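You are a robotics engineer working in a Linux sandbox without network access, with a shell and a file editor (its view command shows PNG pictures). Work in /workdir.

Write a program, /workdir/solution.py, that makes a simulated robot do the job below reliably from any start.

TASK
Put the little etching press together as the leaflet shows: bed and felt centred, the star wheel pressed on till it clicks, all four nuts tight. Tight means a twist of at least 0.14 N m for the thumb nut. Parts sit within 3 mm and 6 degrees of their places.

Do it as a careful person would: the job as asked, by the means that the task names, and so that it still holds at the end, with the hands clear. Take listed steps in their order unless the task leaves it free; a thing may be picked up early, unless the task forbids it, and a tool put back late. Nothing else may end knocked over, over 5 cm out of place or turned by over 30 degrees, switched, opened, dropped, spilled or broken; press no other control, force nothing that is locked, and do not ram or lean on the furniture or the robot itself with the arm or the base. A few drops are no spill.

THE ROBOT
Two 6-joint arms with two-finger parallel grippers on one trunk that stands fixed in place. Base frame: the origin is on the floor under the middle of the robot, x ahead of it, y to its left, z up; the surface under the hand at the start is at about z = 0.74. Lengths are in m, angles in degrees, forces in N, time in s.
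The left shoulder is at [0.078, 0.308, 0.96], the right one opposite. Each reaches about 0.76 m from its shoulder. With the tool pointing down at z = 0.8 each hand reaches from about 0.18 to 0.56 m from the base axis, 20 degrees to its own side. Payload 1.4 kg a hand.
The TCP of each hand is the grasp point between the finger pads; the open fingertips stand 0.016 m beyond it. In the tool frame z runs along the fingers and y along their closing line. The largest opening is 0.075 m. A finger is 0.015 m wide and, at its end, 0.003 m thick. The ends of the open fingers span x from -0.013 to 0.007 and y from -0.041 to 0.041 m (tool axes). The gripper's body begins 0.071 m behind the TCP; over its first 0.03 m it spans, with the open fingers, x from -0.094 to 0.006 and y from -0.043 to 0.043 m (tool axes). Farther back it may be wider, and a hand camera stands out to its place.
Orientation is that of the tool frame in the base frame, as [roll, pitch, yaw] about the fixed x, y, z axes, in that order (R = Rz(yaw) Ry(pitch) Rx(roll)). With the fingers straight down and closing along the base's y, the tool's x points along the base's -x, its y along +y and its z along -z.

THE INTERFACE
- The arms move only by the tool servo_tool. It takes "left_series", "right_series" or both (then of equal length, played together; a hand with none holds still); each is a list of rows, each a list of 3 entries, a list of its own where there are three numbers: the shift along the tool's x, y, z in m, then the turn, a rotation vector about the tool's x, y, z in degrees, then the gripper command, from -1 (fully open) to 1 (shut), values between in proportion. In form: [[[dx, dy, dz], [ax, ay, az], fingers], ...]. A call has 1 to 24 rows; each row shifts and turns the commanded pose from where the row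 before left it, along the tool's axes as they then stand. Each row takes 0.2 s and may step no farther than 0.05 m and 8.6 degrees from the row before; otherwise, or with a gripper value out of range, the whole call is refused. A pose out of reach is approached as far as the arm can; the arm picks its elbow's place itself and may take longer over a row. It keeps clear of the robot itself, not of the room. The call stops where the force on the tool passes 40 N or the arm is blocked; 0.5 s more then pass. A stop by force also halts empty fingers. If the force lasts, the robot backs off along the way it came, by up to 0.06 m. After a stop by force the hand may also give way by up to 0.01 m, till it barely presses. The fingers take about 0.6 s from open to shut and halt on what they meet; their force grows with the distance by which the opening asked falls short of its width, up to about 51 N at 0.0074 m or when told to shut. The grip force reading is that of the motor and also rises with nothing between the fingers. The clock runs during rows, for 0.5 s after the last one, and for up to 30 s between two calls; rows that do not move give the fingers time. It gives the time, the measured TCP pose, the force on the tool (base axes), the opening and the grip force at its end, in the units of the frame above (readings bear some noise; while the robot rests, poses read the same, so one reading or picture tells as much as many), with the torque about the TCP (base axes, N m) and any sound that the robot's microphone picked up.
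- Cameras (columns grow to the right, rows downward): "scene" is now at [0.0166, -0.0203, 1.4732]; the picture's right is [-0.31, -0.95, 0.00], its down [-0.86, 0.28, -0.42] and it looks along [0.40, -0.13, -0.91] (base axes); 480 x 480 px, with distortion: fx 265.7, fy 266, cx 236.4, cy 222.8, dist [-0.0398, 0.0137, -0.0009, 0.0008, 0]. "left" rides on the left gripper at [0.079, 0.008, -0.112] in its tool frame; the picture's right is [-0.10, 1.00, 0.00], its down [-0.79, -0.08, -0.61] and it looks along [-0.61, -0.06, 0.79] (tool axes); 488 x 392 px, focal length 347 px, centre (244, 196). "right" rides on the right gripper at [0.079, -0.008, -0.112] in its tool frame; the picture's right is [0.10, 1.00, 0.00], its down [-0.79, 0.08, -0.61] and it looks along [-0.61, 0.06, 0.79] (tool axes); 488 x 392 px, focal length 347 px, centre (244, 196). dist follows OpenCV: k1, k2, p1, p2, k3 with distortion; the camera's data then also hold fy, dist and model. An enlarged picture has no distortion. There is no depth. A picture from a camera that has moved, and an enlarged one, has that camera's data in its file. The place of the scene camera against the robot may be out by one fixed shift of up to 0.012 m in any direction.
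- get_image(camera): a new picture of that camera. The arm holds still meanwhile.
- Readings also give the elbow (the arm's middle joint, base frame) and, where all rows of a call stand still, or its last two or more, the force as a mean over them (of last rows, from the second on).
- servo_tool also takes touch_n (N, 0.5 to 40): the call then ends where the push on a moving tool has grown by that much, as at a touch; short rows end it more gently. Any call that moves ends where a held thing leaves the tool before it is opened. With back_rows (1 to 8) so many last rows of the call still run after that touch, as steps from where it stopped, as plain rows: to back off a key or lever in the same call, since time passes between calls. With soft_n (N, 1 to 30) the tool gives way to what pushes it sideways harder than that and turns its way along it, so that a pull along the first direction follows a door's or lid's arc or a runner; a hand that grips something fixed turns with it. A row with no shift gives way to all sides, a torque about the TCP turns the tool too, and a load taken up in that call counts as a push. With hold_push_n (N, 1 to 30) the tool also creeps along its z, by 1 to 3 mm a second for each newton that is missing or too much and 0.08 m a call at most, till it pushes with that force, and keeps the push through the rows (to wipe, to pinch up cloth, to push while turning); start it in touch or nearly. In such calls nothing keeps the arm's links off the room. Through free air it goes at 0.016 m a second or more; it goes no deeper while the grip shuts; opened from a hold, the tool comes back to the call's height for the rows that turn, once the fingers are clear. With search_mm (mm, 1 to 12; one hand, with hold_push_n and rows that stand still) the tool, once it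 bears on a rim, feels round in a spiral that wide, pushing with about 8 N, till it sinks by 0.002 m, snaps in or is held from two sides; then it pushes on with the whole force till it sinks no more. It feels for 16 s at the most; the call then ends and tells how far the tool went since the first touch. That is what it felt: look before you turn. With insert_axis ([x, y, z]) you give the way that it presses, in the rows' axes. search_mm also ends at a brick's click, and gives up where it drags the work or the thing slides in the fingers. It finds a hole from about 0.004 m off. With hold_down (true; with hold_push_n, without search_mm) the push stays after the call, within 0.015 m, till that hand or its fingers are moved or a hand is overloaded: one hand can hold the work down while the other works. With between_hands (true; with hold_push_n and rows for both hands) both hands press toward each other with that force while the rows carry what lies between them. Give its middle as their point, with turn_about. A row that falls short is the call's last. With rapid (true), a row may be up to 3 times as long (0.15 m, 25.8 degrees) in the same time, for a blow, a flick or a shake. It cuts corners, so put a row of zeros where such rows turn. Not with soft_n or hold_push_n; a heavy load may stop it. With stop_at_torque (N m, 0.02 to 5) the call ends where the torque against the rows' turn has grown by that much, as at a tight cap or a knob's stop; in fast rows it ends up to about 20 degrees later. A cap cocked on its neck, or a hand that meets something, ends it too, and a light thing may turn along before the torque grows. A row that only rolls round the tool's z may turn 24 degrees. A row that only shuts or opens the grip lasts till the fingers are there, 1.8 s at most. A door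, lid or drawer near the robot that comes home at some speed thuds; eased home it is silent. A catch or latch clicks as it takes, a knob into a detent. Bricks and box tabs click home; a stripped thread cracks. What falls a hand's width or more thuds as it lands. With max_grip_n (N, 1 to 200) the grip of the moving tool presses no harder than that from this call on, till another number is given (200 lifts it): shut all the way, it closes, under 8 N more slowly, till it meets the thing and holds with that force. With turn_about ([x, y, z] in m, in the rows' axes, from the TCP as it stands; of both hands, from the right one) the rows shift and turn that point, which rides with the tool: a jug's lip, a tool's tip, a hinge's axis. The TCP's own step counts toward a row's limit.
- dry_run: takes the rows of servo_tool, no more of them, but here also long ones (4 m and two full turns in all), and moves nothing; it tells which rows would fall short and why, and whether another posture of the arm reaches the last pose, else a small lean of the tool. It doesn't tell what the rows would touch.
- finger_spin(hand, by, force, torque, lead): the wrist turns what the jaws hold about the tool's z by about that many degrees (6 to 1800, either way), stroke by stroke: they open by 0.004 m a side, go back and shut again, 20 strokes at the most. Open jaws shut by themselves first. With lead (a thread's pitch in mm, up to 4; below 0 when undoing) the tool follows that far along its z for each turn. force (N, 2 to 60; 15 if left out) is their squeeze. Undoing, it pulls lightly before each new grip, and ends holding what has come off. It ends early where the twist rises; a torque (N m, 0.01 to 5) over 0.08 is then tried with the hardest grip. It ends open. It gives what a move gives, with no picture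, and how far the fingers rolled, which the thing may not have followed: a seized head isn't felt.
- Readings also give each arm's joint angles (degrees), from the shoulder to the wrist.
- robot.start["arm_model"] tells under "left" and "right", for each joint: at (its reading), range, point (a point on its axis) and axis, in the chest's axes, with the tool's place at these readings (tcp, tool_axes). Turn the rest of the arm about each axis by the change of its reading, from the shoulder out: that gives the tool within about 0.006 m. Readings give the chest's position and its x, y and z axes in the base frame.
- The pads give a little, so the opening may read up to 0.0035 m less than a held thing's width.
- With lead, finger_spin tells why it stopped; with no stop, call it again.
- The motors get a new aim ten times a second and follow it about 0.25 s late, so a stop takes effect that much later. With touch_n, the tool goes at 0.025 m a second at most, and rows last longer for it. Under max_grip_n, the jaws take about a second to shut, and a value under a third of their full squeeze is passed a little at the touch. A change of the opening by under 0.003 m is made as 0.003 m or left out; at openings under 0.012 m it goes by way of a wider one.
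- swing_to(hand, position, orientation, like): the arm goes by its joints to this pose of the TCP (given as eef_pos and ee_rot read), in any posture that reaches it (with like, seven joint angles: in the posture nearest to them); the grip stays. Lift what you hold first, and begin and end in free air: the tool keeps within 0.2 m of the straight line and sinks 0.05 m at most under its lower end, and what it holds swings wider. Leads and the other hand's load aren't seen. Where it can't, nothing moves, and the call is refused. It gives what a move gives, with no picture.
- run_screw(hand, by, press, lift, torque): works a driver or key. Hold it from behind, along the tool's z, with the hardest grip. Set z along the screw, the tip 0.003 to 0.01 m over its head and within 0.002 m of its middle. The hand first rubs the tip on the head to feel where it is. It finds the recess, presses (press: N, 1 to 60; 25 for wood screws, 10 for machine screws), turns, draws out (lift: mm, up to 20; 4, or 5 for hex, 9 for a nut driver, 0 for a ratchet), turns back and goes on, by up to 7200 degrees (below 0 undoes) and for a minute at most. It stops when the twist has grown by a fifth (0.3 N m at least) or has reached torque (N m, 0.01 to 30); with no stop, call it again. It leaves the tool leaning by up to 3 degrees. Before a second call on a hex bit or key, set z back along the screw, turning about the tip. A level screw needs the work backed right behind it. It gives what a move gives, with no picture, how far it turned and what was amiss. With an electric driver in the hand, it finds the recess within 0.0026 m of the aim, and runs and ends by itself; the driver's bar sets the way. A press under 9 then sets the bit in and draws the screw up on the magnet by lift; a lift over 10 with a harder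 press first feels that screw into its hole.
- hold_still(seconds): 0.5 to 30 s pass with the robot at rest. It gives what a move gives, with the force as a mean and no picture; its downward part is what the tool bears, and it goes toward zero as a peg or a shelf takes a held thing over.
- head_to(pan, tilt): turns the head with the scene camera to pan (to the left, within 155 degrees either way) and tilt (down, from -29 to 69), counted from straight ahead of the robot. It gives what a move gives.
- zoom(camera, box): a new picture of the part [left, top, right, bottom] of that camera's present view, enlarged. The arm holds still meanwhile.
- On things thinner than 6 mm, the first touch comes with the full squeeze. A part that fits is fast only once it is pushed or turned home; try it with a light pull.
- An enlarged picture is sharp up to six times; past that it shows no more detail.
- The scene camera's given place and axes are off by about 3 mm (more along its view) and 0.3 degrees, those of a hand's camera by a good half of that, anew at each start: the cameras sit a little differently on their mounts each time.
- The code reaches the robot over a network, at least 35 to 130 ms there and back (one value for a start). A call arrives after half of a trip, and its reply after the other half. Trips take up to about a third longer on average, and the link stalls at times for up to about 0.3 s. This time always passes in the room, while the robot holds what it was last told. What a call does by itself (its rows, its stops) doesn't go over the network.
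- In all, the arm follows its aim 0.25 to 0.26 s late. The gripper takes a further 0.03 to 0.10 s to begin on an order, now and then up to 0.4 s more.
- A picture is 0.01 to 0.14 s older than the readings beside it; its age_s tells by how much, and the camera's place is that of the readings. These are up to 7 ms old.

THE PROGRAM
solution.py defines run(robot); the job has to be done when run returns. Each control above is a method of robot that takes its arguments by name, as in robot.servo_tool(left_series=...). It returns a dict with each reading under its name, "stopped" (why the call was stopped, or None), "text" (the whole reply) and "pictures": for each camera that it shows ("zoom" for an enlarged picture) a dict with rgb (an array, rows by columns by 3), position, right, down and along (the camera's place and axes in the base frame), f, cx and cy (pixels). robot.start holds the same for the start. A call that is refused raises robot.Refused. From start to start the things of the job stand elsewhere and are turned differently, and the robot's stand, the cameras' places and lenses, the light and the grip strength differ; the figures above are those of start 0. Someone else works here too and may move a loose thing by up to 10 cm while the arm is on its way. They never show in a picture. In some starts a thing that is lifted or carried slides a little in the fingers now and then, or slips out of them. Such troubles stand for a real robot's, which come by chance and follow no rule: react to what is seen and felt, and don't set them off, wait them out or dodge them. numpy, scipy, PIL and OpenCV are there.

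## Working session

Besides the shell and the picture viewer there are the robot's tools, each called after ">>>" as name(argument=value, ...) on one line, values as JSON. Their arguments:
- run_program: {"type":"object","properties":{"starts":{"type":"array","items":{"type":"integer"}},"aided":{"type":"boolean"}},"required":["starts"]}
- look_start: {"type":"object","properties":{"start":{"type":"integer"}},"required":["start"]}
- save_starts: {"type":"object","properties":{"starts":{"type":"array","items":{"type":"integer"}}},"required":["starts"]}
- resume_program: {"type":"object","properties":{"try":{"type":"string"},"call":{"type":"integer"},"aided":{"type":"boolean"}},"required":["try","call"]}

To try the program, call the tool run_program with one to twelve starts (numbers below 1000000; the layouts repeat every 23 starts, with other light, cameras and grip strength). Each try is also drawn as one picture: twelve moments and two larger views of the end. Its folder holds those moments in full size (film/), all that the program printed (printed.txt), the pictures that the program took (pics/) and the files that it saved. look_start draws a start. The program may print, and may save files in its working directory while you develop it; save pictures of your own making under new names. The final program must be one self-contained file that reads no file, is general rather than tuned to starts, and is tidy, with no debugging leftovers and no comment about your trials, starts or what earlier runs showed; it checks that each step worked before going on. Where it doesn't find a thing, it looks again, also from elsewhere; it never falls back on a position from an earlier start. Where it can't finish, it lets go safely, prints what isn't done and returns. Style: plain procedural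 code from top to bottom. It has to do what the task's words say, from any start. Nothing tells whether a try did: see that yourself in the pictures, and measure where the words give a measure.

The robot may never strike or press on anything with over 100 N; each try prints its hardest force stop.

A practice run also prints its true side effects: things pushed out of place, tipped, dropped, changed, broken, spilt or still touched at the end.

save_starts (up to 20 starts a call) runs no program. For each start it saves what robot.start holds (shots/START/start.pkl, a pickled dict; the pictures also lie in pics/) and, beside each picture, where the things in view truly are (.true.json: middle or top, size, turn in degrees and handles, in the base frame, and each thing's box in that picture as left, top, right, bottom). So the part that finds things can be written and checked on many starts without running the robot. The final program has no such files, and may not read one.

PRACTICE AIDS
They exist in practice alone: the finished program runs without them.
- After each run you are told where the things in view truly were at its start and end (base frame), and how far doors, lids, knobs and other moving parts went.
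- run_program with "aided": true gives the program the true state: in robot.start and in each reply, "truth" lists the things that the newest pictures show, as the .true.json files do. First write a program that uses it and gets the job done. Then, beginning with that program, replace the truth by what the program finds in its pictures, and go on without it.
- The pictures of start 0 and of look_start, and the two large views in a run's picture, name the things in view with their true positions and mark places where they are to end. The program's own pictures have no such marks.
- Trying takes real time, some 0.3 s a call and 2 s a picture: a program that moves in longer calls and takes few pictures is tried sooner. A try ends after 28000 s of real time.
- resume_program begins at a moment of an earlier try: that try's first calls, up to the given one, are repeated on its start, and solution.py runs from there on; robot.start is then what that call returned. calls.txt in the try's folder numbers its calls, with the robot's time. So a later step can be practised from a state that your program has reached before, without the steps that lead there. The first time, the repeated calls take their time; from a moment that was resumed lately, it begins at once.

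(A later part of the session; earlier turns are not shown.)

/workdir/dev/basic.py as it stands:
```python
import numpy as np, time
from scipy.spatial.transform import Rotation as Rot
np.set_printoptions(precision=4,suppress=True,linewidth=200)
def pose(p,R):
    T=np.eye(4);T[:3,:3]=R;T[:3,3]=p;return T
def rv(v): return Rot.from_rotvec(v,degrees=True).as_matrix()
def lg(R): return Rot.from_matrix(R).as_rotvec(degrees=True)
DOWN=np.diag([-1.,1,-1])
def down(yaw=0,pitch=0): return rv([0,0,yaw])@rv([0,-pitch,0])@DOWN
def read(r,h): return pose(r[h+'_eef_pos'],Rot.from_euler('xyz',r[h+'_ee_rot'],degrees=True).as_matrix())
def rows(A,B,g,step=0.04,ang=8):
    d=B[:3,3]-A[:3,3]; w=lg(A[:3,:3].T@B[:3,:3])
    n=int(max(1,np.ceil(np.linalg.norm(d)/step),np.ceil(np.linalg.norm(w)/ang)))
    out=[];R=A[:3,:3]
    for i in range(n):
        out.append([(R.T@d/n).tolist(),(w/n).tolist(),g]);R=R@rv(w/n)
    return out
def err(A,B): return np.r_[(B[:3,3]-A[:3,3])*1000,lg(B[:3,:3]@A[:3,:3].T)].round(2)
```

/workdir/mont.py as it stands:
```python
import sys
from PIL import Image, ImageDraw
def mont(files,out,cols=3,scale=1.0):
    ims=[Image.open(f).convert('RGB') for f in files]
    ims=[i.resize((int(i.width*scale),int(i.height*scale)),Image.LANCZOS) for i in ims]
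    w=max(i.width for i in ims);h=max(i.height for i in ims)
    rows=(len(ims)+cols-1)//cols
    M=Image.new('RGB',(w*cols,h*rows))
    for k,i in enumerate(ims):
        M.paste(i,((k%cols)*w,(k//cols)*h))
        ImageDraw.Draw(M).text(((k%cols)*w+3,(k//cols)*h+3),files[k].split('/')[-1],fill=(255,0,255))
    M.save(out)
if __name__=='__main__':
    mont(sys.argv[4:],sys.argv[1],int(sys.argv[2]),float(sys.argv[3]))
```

```bash
cd /workdir; cat > dev/kin0.py <<'E'
import pickle,sys
sys.path.insert(0,'/workdir/dev')
from basic import *
def zero_model(m):
    idx=[0,1,3,4,5,6]
    q=np.array(m['at'])[idx];P=np.array(m['point'])[idx];A=np.array(m['axis'])[idx]
    T=pose(m['tcp'],np.array(m['tool_axes']).T)
    for i in range(6):
        R=rv(-q[i]*A[i]/np.linalg.norm(A[i]));c=P[i].copy()
        P[i+1:]=(P[i+1:]-c)@R.T+c;A[i+1:]=A[i+1:]@R.T
        T=pose(c-R@c,R)@T
    return P,A,T
if __name__=='__main__':
  for s in (0,3):
    d=pickle.load(open(f'shots/{s}/start.pkl','rb'))
    for h in ('left','right'):
        P,A,T=zero_model(d['arm_model'][h]);print(h);print(np.c_[P,A]);print(T[:3])
E
python3 dev/kin0.py
```

```text
left
[[ 0.06    0.3    -0.0409  0.      0.     -1.    ]
 [ 0.08    0.3     0.     -0.0001  1.      0.    ]
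 [ 0.08    0.2999  0.264  -0.0001  1.      0.    ]
 [ 0.02    0.3     0.509  -0.0001  1.      0.    ]
 [-0.0195  0.3     0.583  -0.9999 -0.0001 -0.0001]
 [ 0.02    0.2647  0.5831 -0.0001  1.     -0.    ]]
[[ 1.     -0.0001  0.0001  0.0639]
 [ 0.0001 -0.     -1.      0.1337]
 [ 0.0001  1.      0.      0.5831]]
right
[[ 0.06   -0.3    -0.0409  0.      0.      1.    ]
 [ 0.08   -0.3     0.      0.      1.      0.    ]
 [ 0.08   -0.2999  0.264   0.      1.     -0.    ]
 [ 0.02   -0.3     0.509   0.      1.      0.    ]
 [-0.0196 -0.3     0.583   1.     -0.     -0.    ]
 [ 0.02   -0.2647  0.583   0.      1.     -0.    ]]
[[ 1.0001 -0.0001  0.      0.064 ]
 [-0.     -0.0001  1.     -0.1338]
 [-0.0001 -1.     -0.      0.5831]]
left
[[ 0.06    0.3    -0.0409  0.      0.     -1.    ]
 [ 0.08    0.3     0.     -0.0001  1.      0.    ]
 [ 0.08    0.2999  0.264  -0.0001  1.      0.    ]
 [ 0.0199  0.2999  0.509  -0.0001  1.      0.    ]
 [-0.0196  0.3     0.5831 -1.     -0.0001  0.    ]
 [ 0.0199  0.2648  0.583  -0.0001  1.     -0.    ]]
[[ 1.      0.      0.0001  0.064 ]
 [ 0.0001  0.     -1.      0.1338]
 [ 0.0001  1.      0.      0.5831]]
right
[[ 0.06   -0.3    -0.0409  0.      0.      1.    ]
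 [ 0.08   -0.3     0.     -0.      1.      0.    ]
 [ 0.08   -0.3     0.264  -0.      1.     -0.    ]
 [ 0.0201 -0.3     0.509  -0.      1.     -0.    ]
 [-0.0195 -0.3     0.583   1.      0.0001 -0.    ]
 [ 0.0201 -0.2647  0.5829 -0.0001  1.      0.    ]]
[[ 1.      0.0001 -0.0001  0.0641]
 [ 0.0001  0.      1.     -0.1337]
 [ 0.0001 -1.      0.      0.5829]]
```

```bash
cd /workdir; cat >> dev/basic.py <<'E'

SIDE={'left':1,'right':-1}
L1,L2,DEL=0.264,np.hypot(0.06,0.245),np.degrees(np.arctan2(0.06,0.245))
LO=np.array([-148,-88,DEL,-88,-88,-118.]);HI=np.array([148,118,175,88,88,118.])
def Rx(a): return rv([a,0,0])
def Ry(a): return rv([0,a,0])
def Rz(a): return rv([0,0,a])
def joints(r,h):
    q=np.array(r[h+'_joint angles']);s=-SIDE[h]
    return np.array([s*q[0],q[1],q[3],q[4],s*(q[5]-90),s*q[6]])
def fk(h,u):
    R=Rz(u[0]);p=np.array([0.06,0.3*SIDE[h],0.96])+R@[0.02,0,0]
    R=R@Ry(u[1]);p=p+R@[0,0,L1]
    R=R@Ry(u[2]);p=p+R@[-0.06,0,0.245]
    R=R@Ry(u[3]);p=p+R@[0,0,0.074]
    R=R@Rx(u[4])@Rz(u[5])
    return pose(p+R@[0.044,0,0.1662],R)
def ik(h,T):
    R=T[:3,:3];W=T[:3,3]-R@[0.044,0,0.1662]-[0.06,0.3*SIDE[h],0.96]
    a=np.degrees(np.arctan2(W[1],W[0]));M=Rz(-a)@R
    phi=np.arctan2(M[0,2],M[2,2]);s=np.degrees(np.arcsin(np.clip(-M[1,2],-1,1)));u6=np.degrees(np.arctan2(M[1,0],M[1,1]))
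    r=np.hypot(W[0],W[1])-0.02-0.074*np.sin(phi);z=W[2]-0.074*np.cos(phi)
    c=(r*r+z*z-L1*L1-L2*L2)/(2*L1*L2)
    e=np.arccos(np.clip(c,-1,1))
    q2=np.degrees(np.arctan2(r,z)-np.arctan2(L2*np.sin(e),L1+L2*np.cos(e)));q3=np.degrees(e)+DEL
    u=np.array([a,q2,q3,(np.degrees(phi)-q2-q3+180)%360-180,s,u6])
    m=min((u-LO).min(),(HI-u).min())
    return u,(m if c<1 else -(c-1)*500)
class Arm:
    def __init__(s,robot,h):
        s.robot=robot;s.h=h;s.r=robot.start;s.C=read(s.r,h);s.g=-1
    def send(s,rr,T,**k):
        for i in range(0,len(rr),24):
            s.r=s.robot.servo_tool(**{s.h+'_series':rr[i:i+24]},**k)
            if s.r['stopped'] or 'short' in s.r['text']:
                print('STOP',s.r['stopped'],[l for l in s.r['text'].split('\n') if 'short' in l]);s.C=read(s.r,s.h);return s.r
        s.C=T;return s.r
    def line(s,T,step=0.03,still=1,**k):
        return s.send(rows(s.C,T,s.g,step)+[[[0,0,0],[0,0,0],s.g]]*still,T,**k)
    def jmove(s,T,still=2):
        u0,_=ik(s.h,s.C);u1,m=ik(s.h,T);assert m>0,(u1,m)
        n=int(np.ceil(max(np.abs(u1-u0).max()/6,1)));A=s.C;rr=[]
        for i in range(1,n+1):
            B=fk(s.h,u0+(u1-u0)*i/n);rr+=rows(A,B,s.g,0.045);A=B
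        return s.send(rr+[[[0,0,0],[0,0,0],s.g]]*still,T)
    def grip(s,g,**k):
        s.g=g;return s.send([[[0,0,0],[0,0,0],g]],s.C,**k)
    def T(s): return read(s.r,s.h)
def cam_in_tool(h):
    s=SIDE[h];al=np.array([-0.61,-0.06*s,0.79]);al/=np.linalg.norm(al)
    return np.array([0.079,0.008*s,-0.112]),al
def view(h,P,dist,yaw,pitch):
    R=down(yaw,pitch);c,al=cam_in_tool(h)
    return pose(np.array(P)-R@(c+al*dist),R)
def proj(p,P):
    d=np.array(P)-p['position'];z=d@p['along']
    return np.array([p['cx']+p['f']*(d@p['right'])/z,p['cy']+p['f']*(d@p['down'])/z])
def zoom_at(robot,cam,pic,P,k):
    H,W=pic['rgb'].shape[:2];c=proj(pic,P);w,hh=W/k/2,H/k/2
    c=np.clip(c,[w,hh],[W-w,H-hh])
    return robot.zoom(camera=cam,box=[float(c[0]-w),float(c[1]-hh),float(c[0]+w),float(c[1]+hh)])
E
cat > solution.py <<'E'
import sys,os,time,pickle
sys.path.insert(0,'/workdir/dev')
from basic import *
def run(robot):
    L,R=Arm(robot,'left'),Arm(robot,'right')
    print(err(fk('left',joints(robot.start,'left')),L.C),err(fk('right',joints(robot.start,'right')),R.C),ik('left',L.C),joints(robot.start,'left'))
    log=[]
    def shot(A,P,dist,yaw,pitch,zs=()):
        T=view(A.h,P,dist,yaw,pitch);u,m=ik(A.h,T)
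        if m<1: print('no',P,dist,yaw,pitch,u,m,T[:3,3]);return
        r=A.jmove(T);q=robot.get_image(camera=A.h);pic=q['pictures'][A.h];log.append((A.h,r,q))
        print(len(log),T[:3,3],err(T,A.T()))
        for Q,k in zs: log.append((A.h,r,zoom_at(robot,A.h,pic,Q,k)))
    B=[0.382,-0.159,0.80]
    for yaw,pitch in ((0,0),(0,-20),(45,-10),(90,0),(110,10),(-45,-10),(-80,0),(0,20),(30,35)):
        shot(R,B,0.3,yaw,pitch,[(B,1.6)])
    shot(R,[0.385,-0.36,0.764],0.2,0,-25,[([0.38,-0.327,0.764],2),([0.389,-0.389,0.764],2)])
    shot(R,[0.385,-0.36,0.764],0.2,-90,-20,[([0.38,-0.327,0.764],2),([0.389,-0.389,0.764],2)])
    shot(R,[0.321,-0.507,0.765],0.2,-40,0,[([0.321,-0.507,0.765],2)])
    shot(R,[0.321,-0.507,0.765],0.22,-40,25,[([0.321,-0.507,0.765],2),([0.321,-0.507,0.765],5)])
    shot(R,[0.52,-0.42,0.76],0.3,0,25,[([0.56,-0.415,0.762],2)])
    shot(R,[0.52,-0.42,0.76],0.3,-90,10,[([0.56,-0.415,0.762],2)])
    R.jmove(pose([0.25,-0.45,0.98],down()))
    shot(L,[0.555,0.17,0.82],0.25,-10,30,[([0.555,0.17,0.81],2)])
    shot(L,[0.555,0.17,0.84],0.22,-10,0,[([0.555,0.17,0.86],3),([0.475,0.17,0.76],3)])
    shot(L,[0.381,0.218,0.763],0.22,-10,25,[([0.381,0.218,0.763],5)])
    shot(L,[0.381,0.218,0.763],0.22,54,25,[([0.381,0.218,0.763],5)])
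    shot(L,[0.381,0.218,0.763],0.22,-36,25,[([0.381,0.218,0.763],5)])
    shot(L,[0.381,0.218,0.763],0.2,-36,-25,[([0.381,0.218,0.763],5)])
    shot(L,[0.297,0.223,0.756],0.2,-20,-10,[([0.297,0.223,0.756],5)])
    shot(L,[0.4,0.054,0.756],0.22,-90,0,[([0.4,0.08,0.756],2.5)])
    L.jmove(pose([0.25,0.45,0.98],down()))
    q=robot.get_image(camera='scene');log.append(('scene',L.r,q))
    pickle.dump(log,open('log.pkl','wb'))
E
```

```text
(no output)
```

>>> run_program(starts=[0], aided=true)

```text
start 0: the program ran to its end; ended at 79 s after 70 calls; force stops 0; side effects: none; picture: runs/005_start0/film.png
truly, at the start (base frame, m): press base middle [0.382, -0.159, 0.817], turned -4.0 degrees; side cheek middle [0.555, 0.17, 0.805], turned -90.0 degrees; pressure block middle [0.381, 0.218, 0.763], turned 144.0 degrees; bridge bar middle [0.475, 0.17, 0.762], turned -90.0 degrees; guide roller middle [0.4, 0.08, 0.756], turned -90.0 degrees; side cheek middle [0.555, 0.06, 0.805], turned -90.0 degrees; pressure block middle [0.295, 0.095, 0.763], turned -94.0 degrees; bridge bar middle [0.475, 0.06, 0.762], turned -90.0 degrees; guide roller middle [0.4, 0.028, 0.756], turned -90.0 degrees; long drive roller middle [0.38, -0.327, 0.764], turned -93.0 degrees; black top roller middle [0.389, -0.389, 0.764], turned -93.0 degrees; press bed middle [0.56, -0.415, 0.762], turned -93.0 degrees; press felt middle [0.476, -0.441, 0.759], turned -93.0 degrees; star wheel middle [0.321, -0.507, 0.765], turned 99.0 degrees; thumb nut middle [0.297, 0.223, 0.756], turned 25.0 degrees; thumb nut middle [0.295, 0.171, 0.756], turned -135.0 degrees
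truly, at the end (base frame, m): press base middle [0.382, -0.159, 0.817], turned -4.0 degrees; side cheek middle [0.555, 0.17, 0.805], turned -90.0 degrees; pressure block middle [0.381, 0.218, 0.763], turned 144.0 degrees; bridge bar middle [0.475, 0.17, 0.762], turned -90.0 degrees; guide roller middle [0.4, 0.08, 0.756], turned -90.0 degrees; side cheek middle [0.555, 0.06, 0.805], turned -90.0 degrees; pressure block middle [0.295, 0.095, 0.763], turned -94.0 degrees; bridge bar middle [0.475, 0.06, 0.762], turned -90.0 degrees; guide roller middle [0.4, 0.028, 0.756], turned -90.0 degrees; long drive roller middle [0.38, -0.327, 0.764], turned -93.0 degrees; black top roller middle [0.389, -0.389, 0.764], turned -93.0 degrees; press bed middle [0.56, -0.415, 0.762], turned -93.0 degrees; press felt middle [0.476, -0.441, 0.759], turned -93.0 degrees; star wheel middle [0.321, -0.507, 0.765], turned 99.0 degrees; thumb nut middle [0.297, 0.223, 0.756], turned 25.0 degrees; thumb nut middle [0.295, 0.171, 0.756], turned -135.0 degrees
[ 0.11 -0.18  0.01  0.05  0.04  0.  ] [-0.01 -0.09 -0.3   0.03 -0.02 -0.  ] (array([ 25.124 ,   5.3161, 102.5868,  72.6094,  -0.5635,  24.5233]), np.float64(15.39060590703707)) [ 25.2   5.3 102.6  72.6  -0.5  24.6]
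1 [ 0.278 -0.169  0.925] [-0.28  1.1   0.28  0.1   0.4   0.5 ]
no [0.382, -0.159, 0.8] 0.3 0 -20 [19.7328 32.1475 76.0083 90.7555 -6.6312 18.6272] -2.7554718591166534 [ 0.327  -0.169   0.9531]
3 [ 0.332  -0.2232  0.9412] [ 0.01  0.46 -1.59  0.42 -0.29 -0.72]
5 [ 0.392 -0.263  0.925] [-2.9  -0.78 -1.12 -0.6   0.3  -0.4 ]
7 [ 0.4339 -0.2722  0.9051] [ 0.84 -0.76  1.24 -0.31 -0.32 -0.53]
9 [ 0.3178 -0.109   0.9412] [ 0.76  0.29 -1.39  0.35 -0.07  0.65]
11 [ 0.3541 -0.0583  0.925 ] [-2.19  1.1   0.28  0.42  0.48  0.7 ]
13 [ 0.2415 -0.169   0.8819] [-0.59 -0.1  -1.01  0.29  0.8  -0.5 ]
STOP None ["right hand out of reach, approached as far as the arm can: row 5 (row 5: the arm would meet the robot's body; short by 0.008 m and 3.0 degrees)"]
15 [ 0.2511 -0.2461  0.8428] [ -7.01  36.92  20.95  -1.18  12.2  -17.17]
17 [ 0.3655 -0.364   0.8239] [ 5.94  2.4  -1.88  0.37 -1.3   0.24]
20 [ 0.381  -0.3353  0.822 ] [ 1.8   4.62 -0.95 -0.    0.09  1.93]
23 [ 0.2855 -0.4824  0.811 ] [ 4.92  5.42 -3.42  0.93 -0.13  0.6 ]
25 [ 0.2593 -0.462   0.7977] [ 6.99  2.73 -1.49  1.98  0.96  1.11]
28 [ 0.3729 -0.43    0.8293] [ 6.11  1.9  -0.95  0.91  0.4   0.32]
30 [ 0.51   -0.2959  0.8651] [6.3  4.35 0.04 1.6  0.22 1.87]
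32 [0.4514 0.1954 0.8573] [-2.41  1.12  0.8   0.    0.51 -0.65]
no [0.555, 0.17, 0.84] 0.22 -10 0 [-14.2269  63.5114  25.4883  91.0003  -0.      -4.2269] -3.000307042135887 [0.5015 0.1847 0.9018]
34 [0.3069 0.2363 0.7957] [-2.59  1.25 -1.19  0.3   0.66  0.18]
36 [0.332  0.1594 0.7957] [-0.82 -2.14  1.21 -0.81 -0.09 -0.65]
38 [0.3224 0.267  0.7957] [-3.24  2.42 -0.89  0.3   0.89  0.88]
40 [0.3675 0.2327 0.8229] [ 2.15 -1.02  0.52 -0.78 -0.3  -0.29]
42 [0.2661 0.2385 0.8088] [-1.97  2.59  0.01  0.59  0.74 -0.55]
44 [0.4052 0.1092 0.8178] [ 0.5   0.29  1.18 -0.2  -0.7   0.6 ]
```

```bash
cd /workdir; ls runs/005_start0/pics/*zoom.png | wc -l; Z=($(ls runs/005_start0/pics/*zoom.png)); python3 mont.py /tmp/a.png 3 1.2 ${Z[@]:0:9};  python3 mont.py /tmp/b.png 3 1.2 ${Z[@]:9:9}; python3 mont.py /tmp/c.png 3 1.2 ${Z[@]:18:9}
```

```text
24
```

View /tmp/a.png

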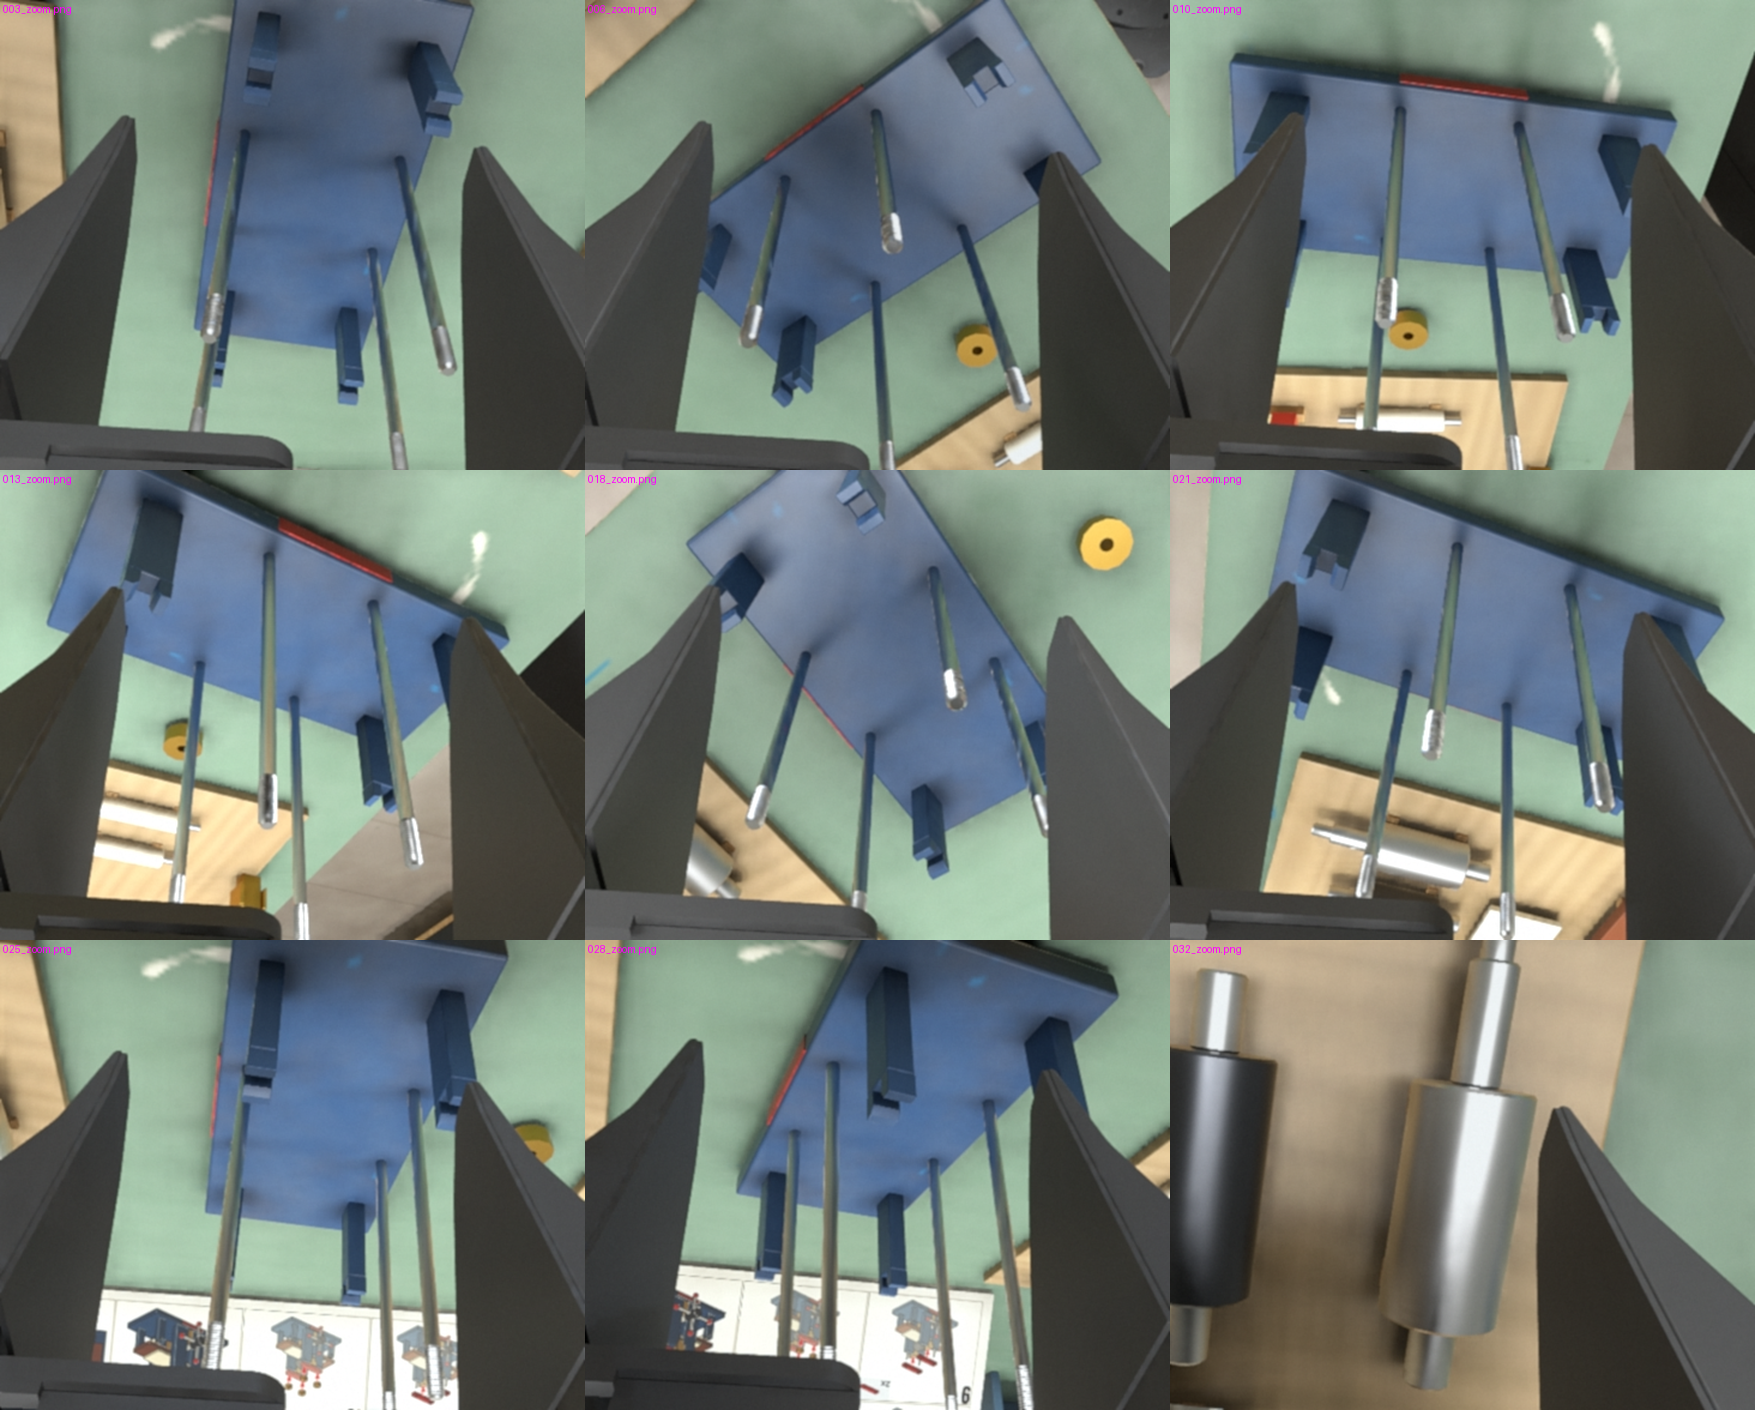

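View /tmp/b.png

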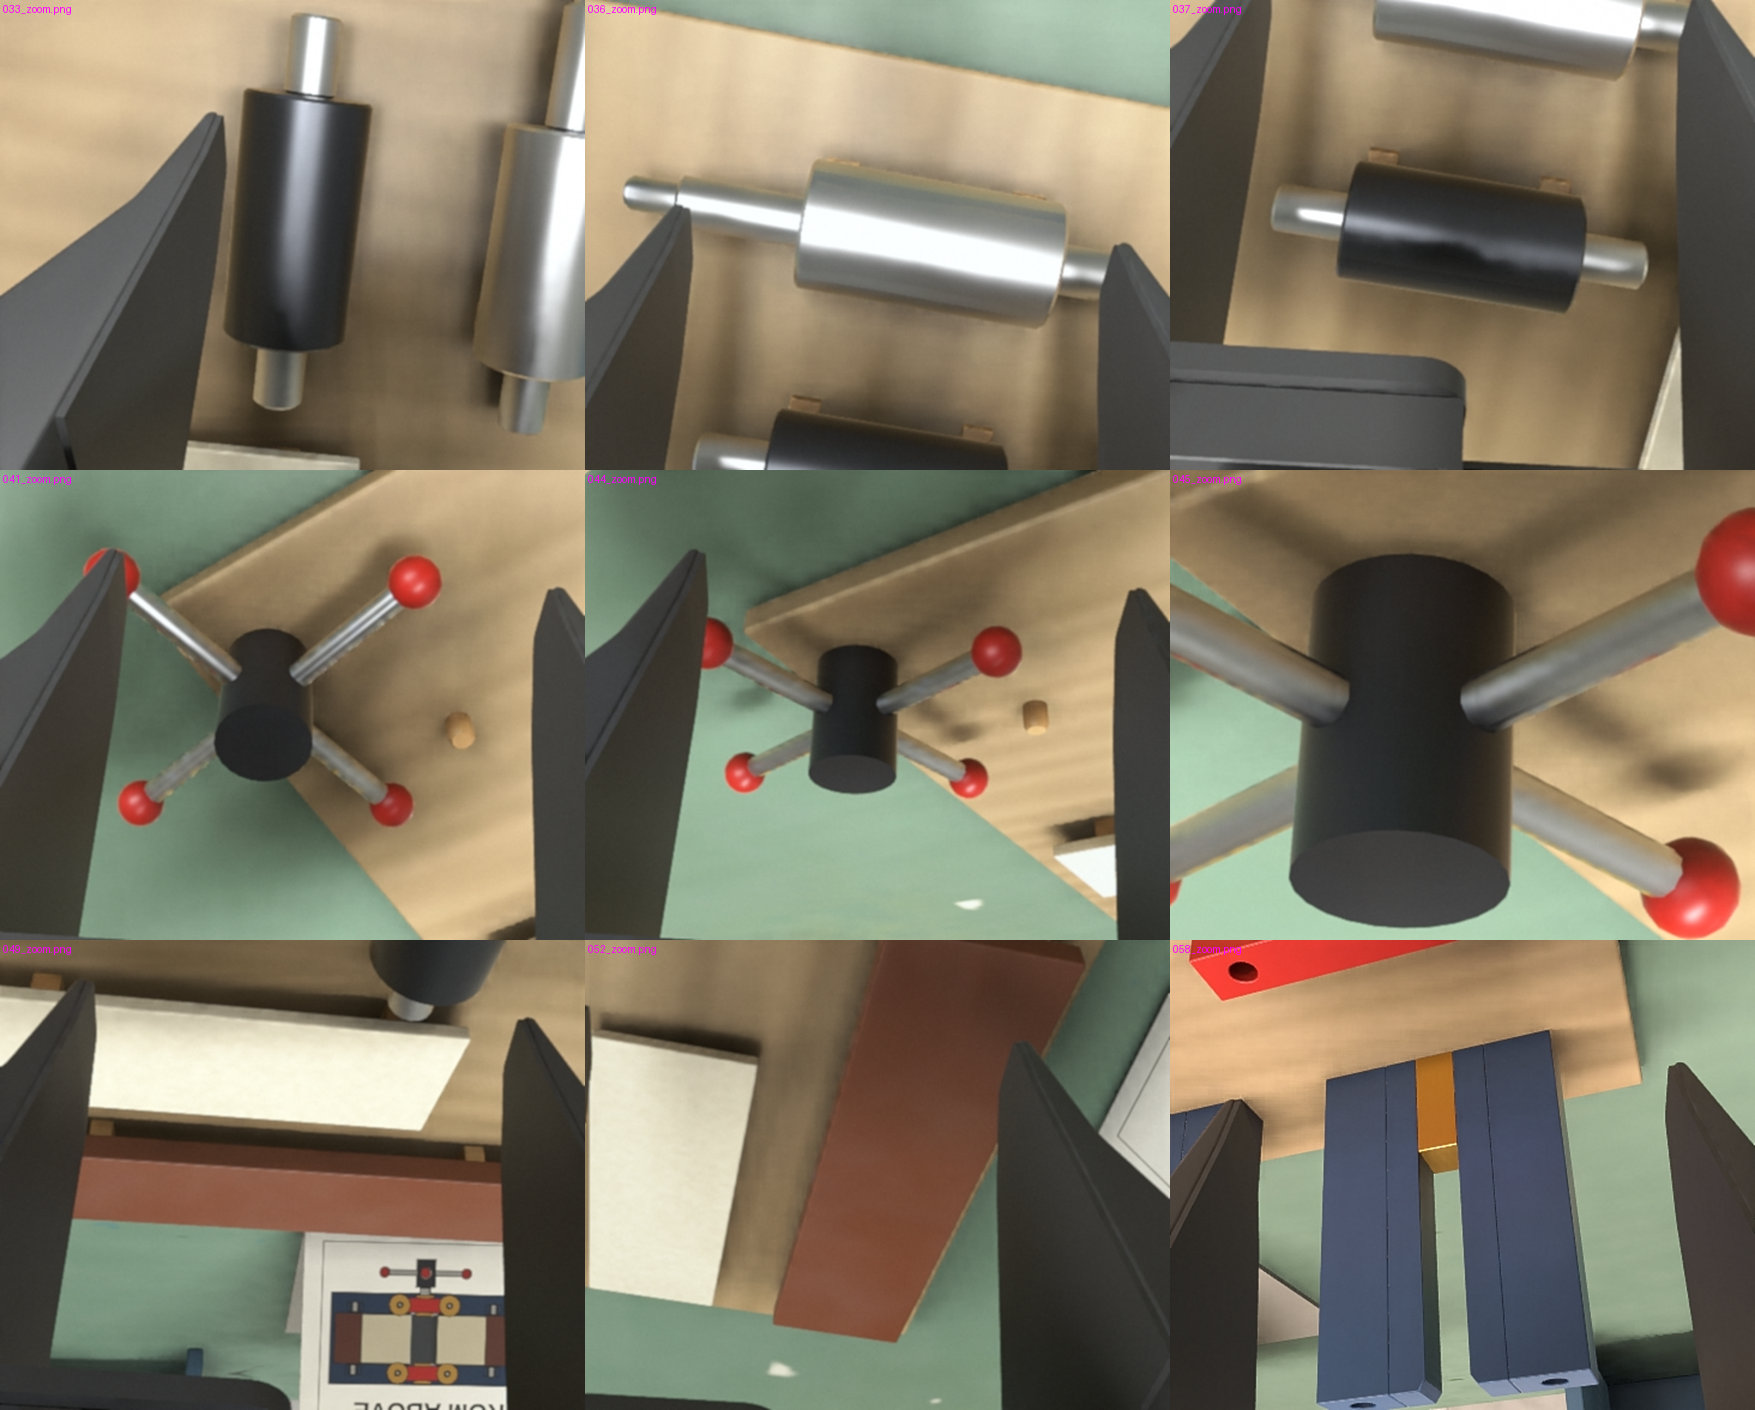

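View /tmp/c.png

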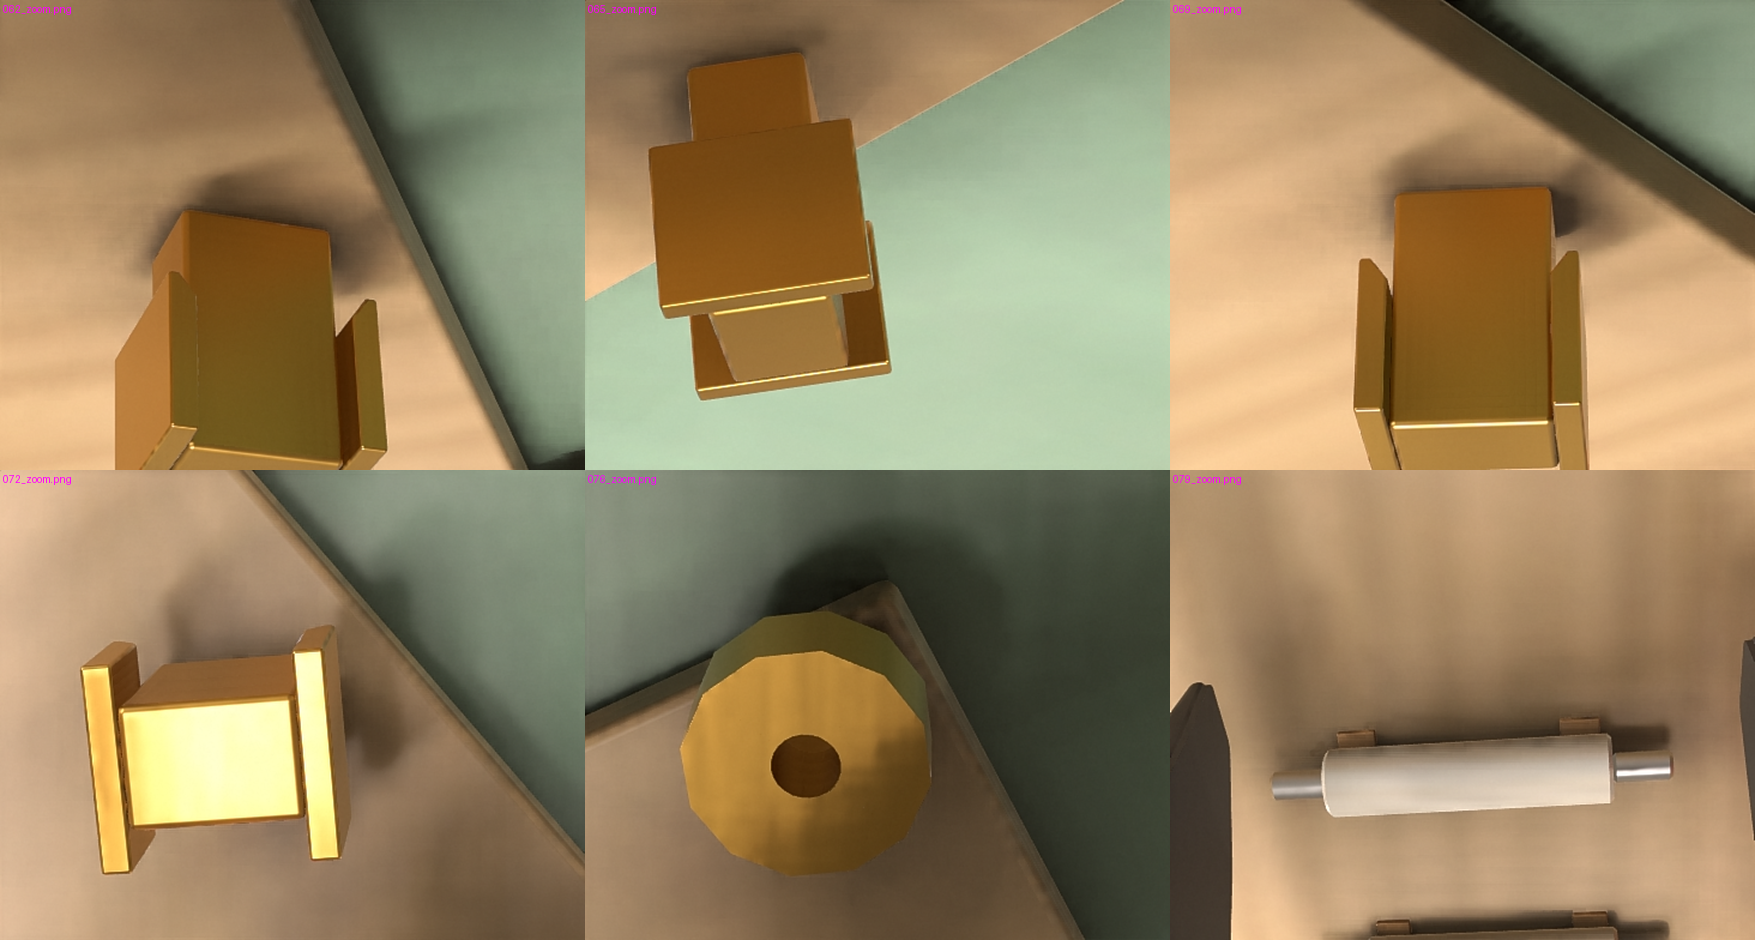

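```bash
cd /workdir; python3 - <<'E'
import json,numpy as np
np.set_printoptions(precision=1,suppress=True)
def bp(f,uv,z,off=(0,0)):
    p=json.load(open(f));u,v=(np.array(uv)-off)/1.5
    d=np.array(p['along'])+np.array(p['right'])*(u-p['cx'])/p['f']+np.array(p['down'])*(v-p['cy'])/p['f']
    o=np.array(p['position']);return o+d*(z-o[2])/d[2]
f='runs/003_start0/pics/008_zoom.json'
C=np.array([bp(f,u,.752) for u in [(140,193),(415,143),(575,650),(277,715)]]);c=C.mean(0);print(c*1000)
a=np.radians(-4);R=np.array([[np.cos(a),-np.sin(a),0],[np.sin(a),np.cos(a),0],[0,0,1]])
L=lambda P:(P-c)@R*1000
print(L(C))
for u in [(221,365),(260,507),(433,320),(477,458),(310,657),(517,610),(393,220),(197,262),(296,659),(324,655)]: print(u,L(bp(f,u,.752)))
for u in [(210,131),(254,290),(457,80),(510,235)]: print('tip',L(bp(f,u,.895)))
for z in (.80,.805,.81):
  print(z,[L(bp(f,u,z)) for u in [(300,545),(312,583),(517,497),(530,535),(388,95),(399,127)]])
for u in [(470,310),(516,455)]: print('red',L(bp(f,u,.75)))
f='runs/003_start0/pics/009_zoom.json'
for u in [(803,192),(944,156),(1077,122),(1213,88),(775,183),(850,165),(892,152),(968,135)]: print('cheek',bp(f,u,.861,(720,0))*1000)
for u in [(922,469),(1053,433),(897,462),(1078,413)]: print('bar',bp(f,u,.767,(720,0))*1000)
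for u in [(827,298),(1336,167)]: print('lboard',bp(f,u,.749,(720,0))*1000)
f='runs/003_start0/pics/011_zoom.json'
for u in [(1140,796),(895,1414),(1400,1290),(1241,1177)]: print('rboard',bp(f,u,.749,(720,720))*1000)
print('rboard',bp('runs/003_start0/pics/007_zoom.json',(1176,1197),.749,(720,720))*1000)
f='runs/003_start0/pics/010_zoom.json'
for u in [(135,1335),(720,1160)]: print('lboard',bp(f,u,.749,(0,720))*1000)
for u in [(230,1440),(720,1302)]: print('table',bp(f,u,.74,(0,720))*1000)
f='runs/003_start0/pics/006_zoom.json'
print('leaflet',bp(f,(200,1287),.74,(0,720))*1000,bp('runs/003_start0/pics/007_zoom.json',(1386,1095),.74,(720,720))*1000)
E
```

```text
[ 385.3 -163.7  752. ]
[[ 104.8   50.3    0. ]
 [ 101.8  -51.5    0. ]
 [-104.   -49.6    0. ]
 [-102.6   50.8    0. ]]
(221, 365) [28.6 38.4  0. ]
(260, 507) [-28.2  38.3   0. ]
(433, 320) [ 28.3 -37.9   0. ]
(477, 458) [-27.9 -37.9   0. ]
(310, 657) [-85.5  35.4   0. ]
(517, 610) [-85.6 -35.2   0. ]
(393, 220) [ 71.7 -35.1   0. ]
(197, 262) [71.5 37.   0. ]
(296, 659) [-85.  40.  -0.]
(324, 655) [-85.9  30.8   0. ]
tip [ 25.2  39.1 143. ]
tip [-30.6  39.4 143. ]
tip [ 25.3 -36.  143. ]
tip [-30.4 -36.  143. ]
0.8 [array([-67.4,  34.6,  48. ]), array([-80.9,  34.1,  48. ]), array([-67.6, -36. ,  48. ]), array([-81.4, -36.2,  48. ]), array([ 91.3, -36.5,  48. ]), array([ 77.5, -36.7,  48. ])]
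0.805 [array([-69.7,  35.2,  53. ]), array([-83.1,  34.8,  53. ]), array([-69.9, -34.9,  53. ]), array([-83.6, -35.1,  53. ]), array([ 87.8, -35.3,  53. ]), array([ 74.2, -35.5,  53. ])]
0.81 [array([-72. ,  35.8,  58. ]), array([-85.3,  35.4,  58. ]), array([-72.2, -33.7,  58. ]), array([-85.8, -34. ,  58. ]), array([ 84.3, -34.2,  58. ]), array([ 70.8, -34.4,  58. ])]
red [ 30.2 -52.1  -2. ]
red [-29.  -51.6  -2. ]
cheek [554.5 192.7 861. ]
cheek [554.9 137.2 861. ]
cheek [555.3  83.7 861. ]
cheek [555.3  28.1 861. ]
cheek [562.3 202.8 861. ]
cheek [562.  173.5 861. ]
cheek [563.3 156.7 861. ]
cheek [562.3 126.5 861. ]
bar [476.4 192.9 767. ]
bar [476.6 137.1 767. ]
bar [483.  202.5 767. ]
bar [483.1 125.3 767. ]
lboard [590.  227.7 749. ]
lboard [590.   -9.1 749. ]
rboard [ 593.7 -539.5  749. ]
rboard [ 308.3 -285.2  749. ]
rboard [ 296.1 -521.6  749. ]
rboard [ 371.3 -482.1  749. ]
rboard [ 606.9 -301.5  749. ]
lboard [292.2 227.5 749. ]
lboard [291.8  15.6 749. ]
table [248.  203.9 740. ]
table [243.1  29.2 740. ]
leaflet [625.4  15.1 740. ] [ 638.1 -405.1  740. ]
```

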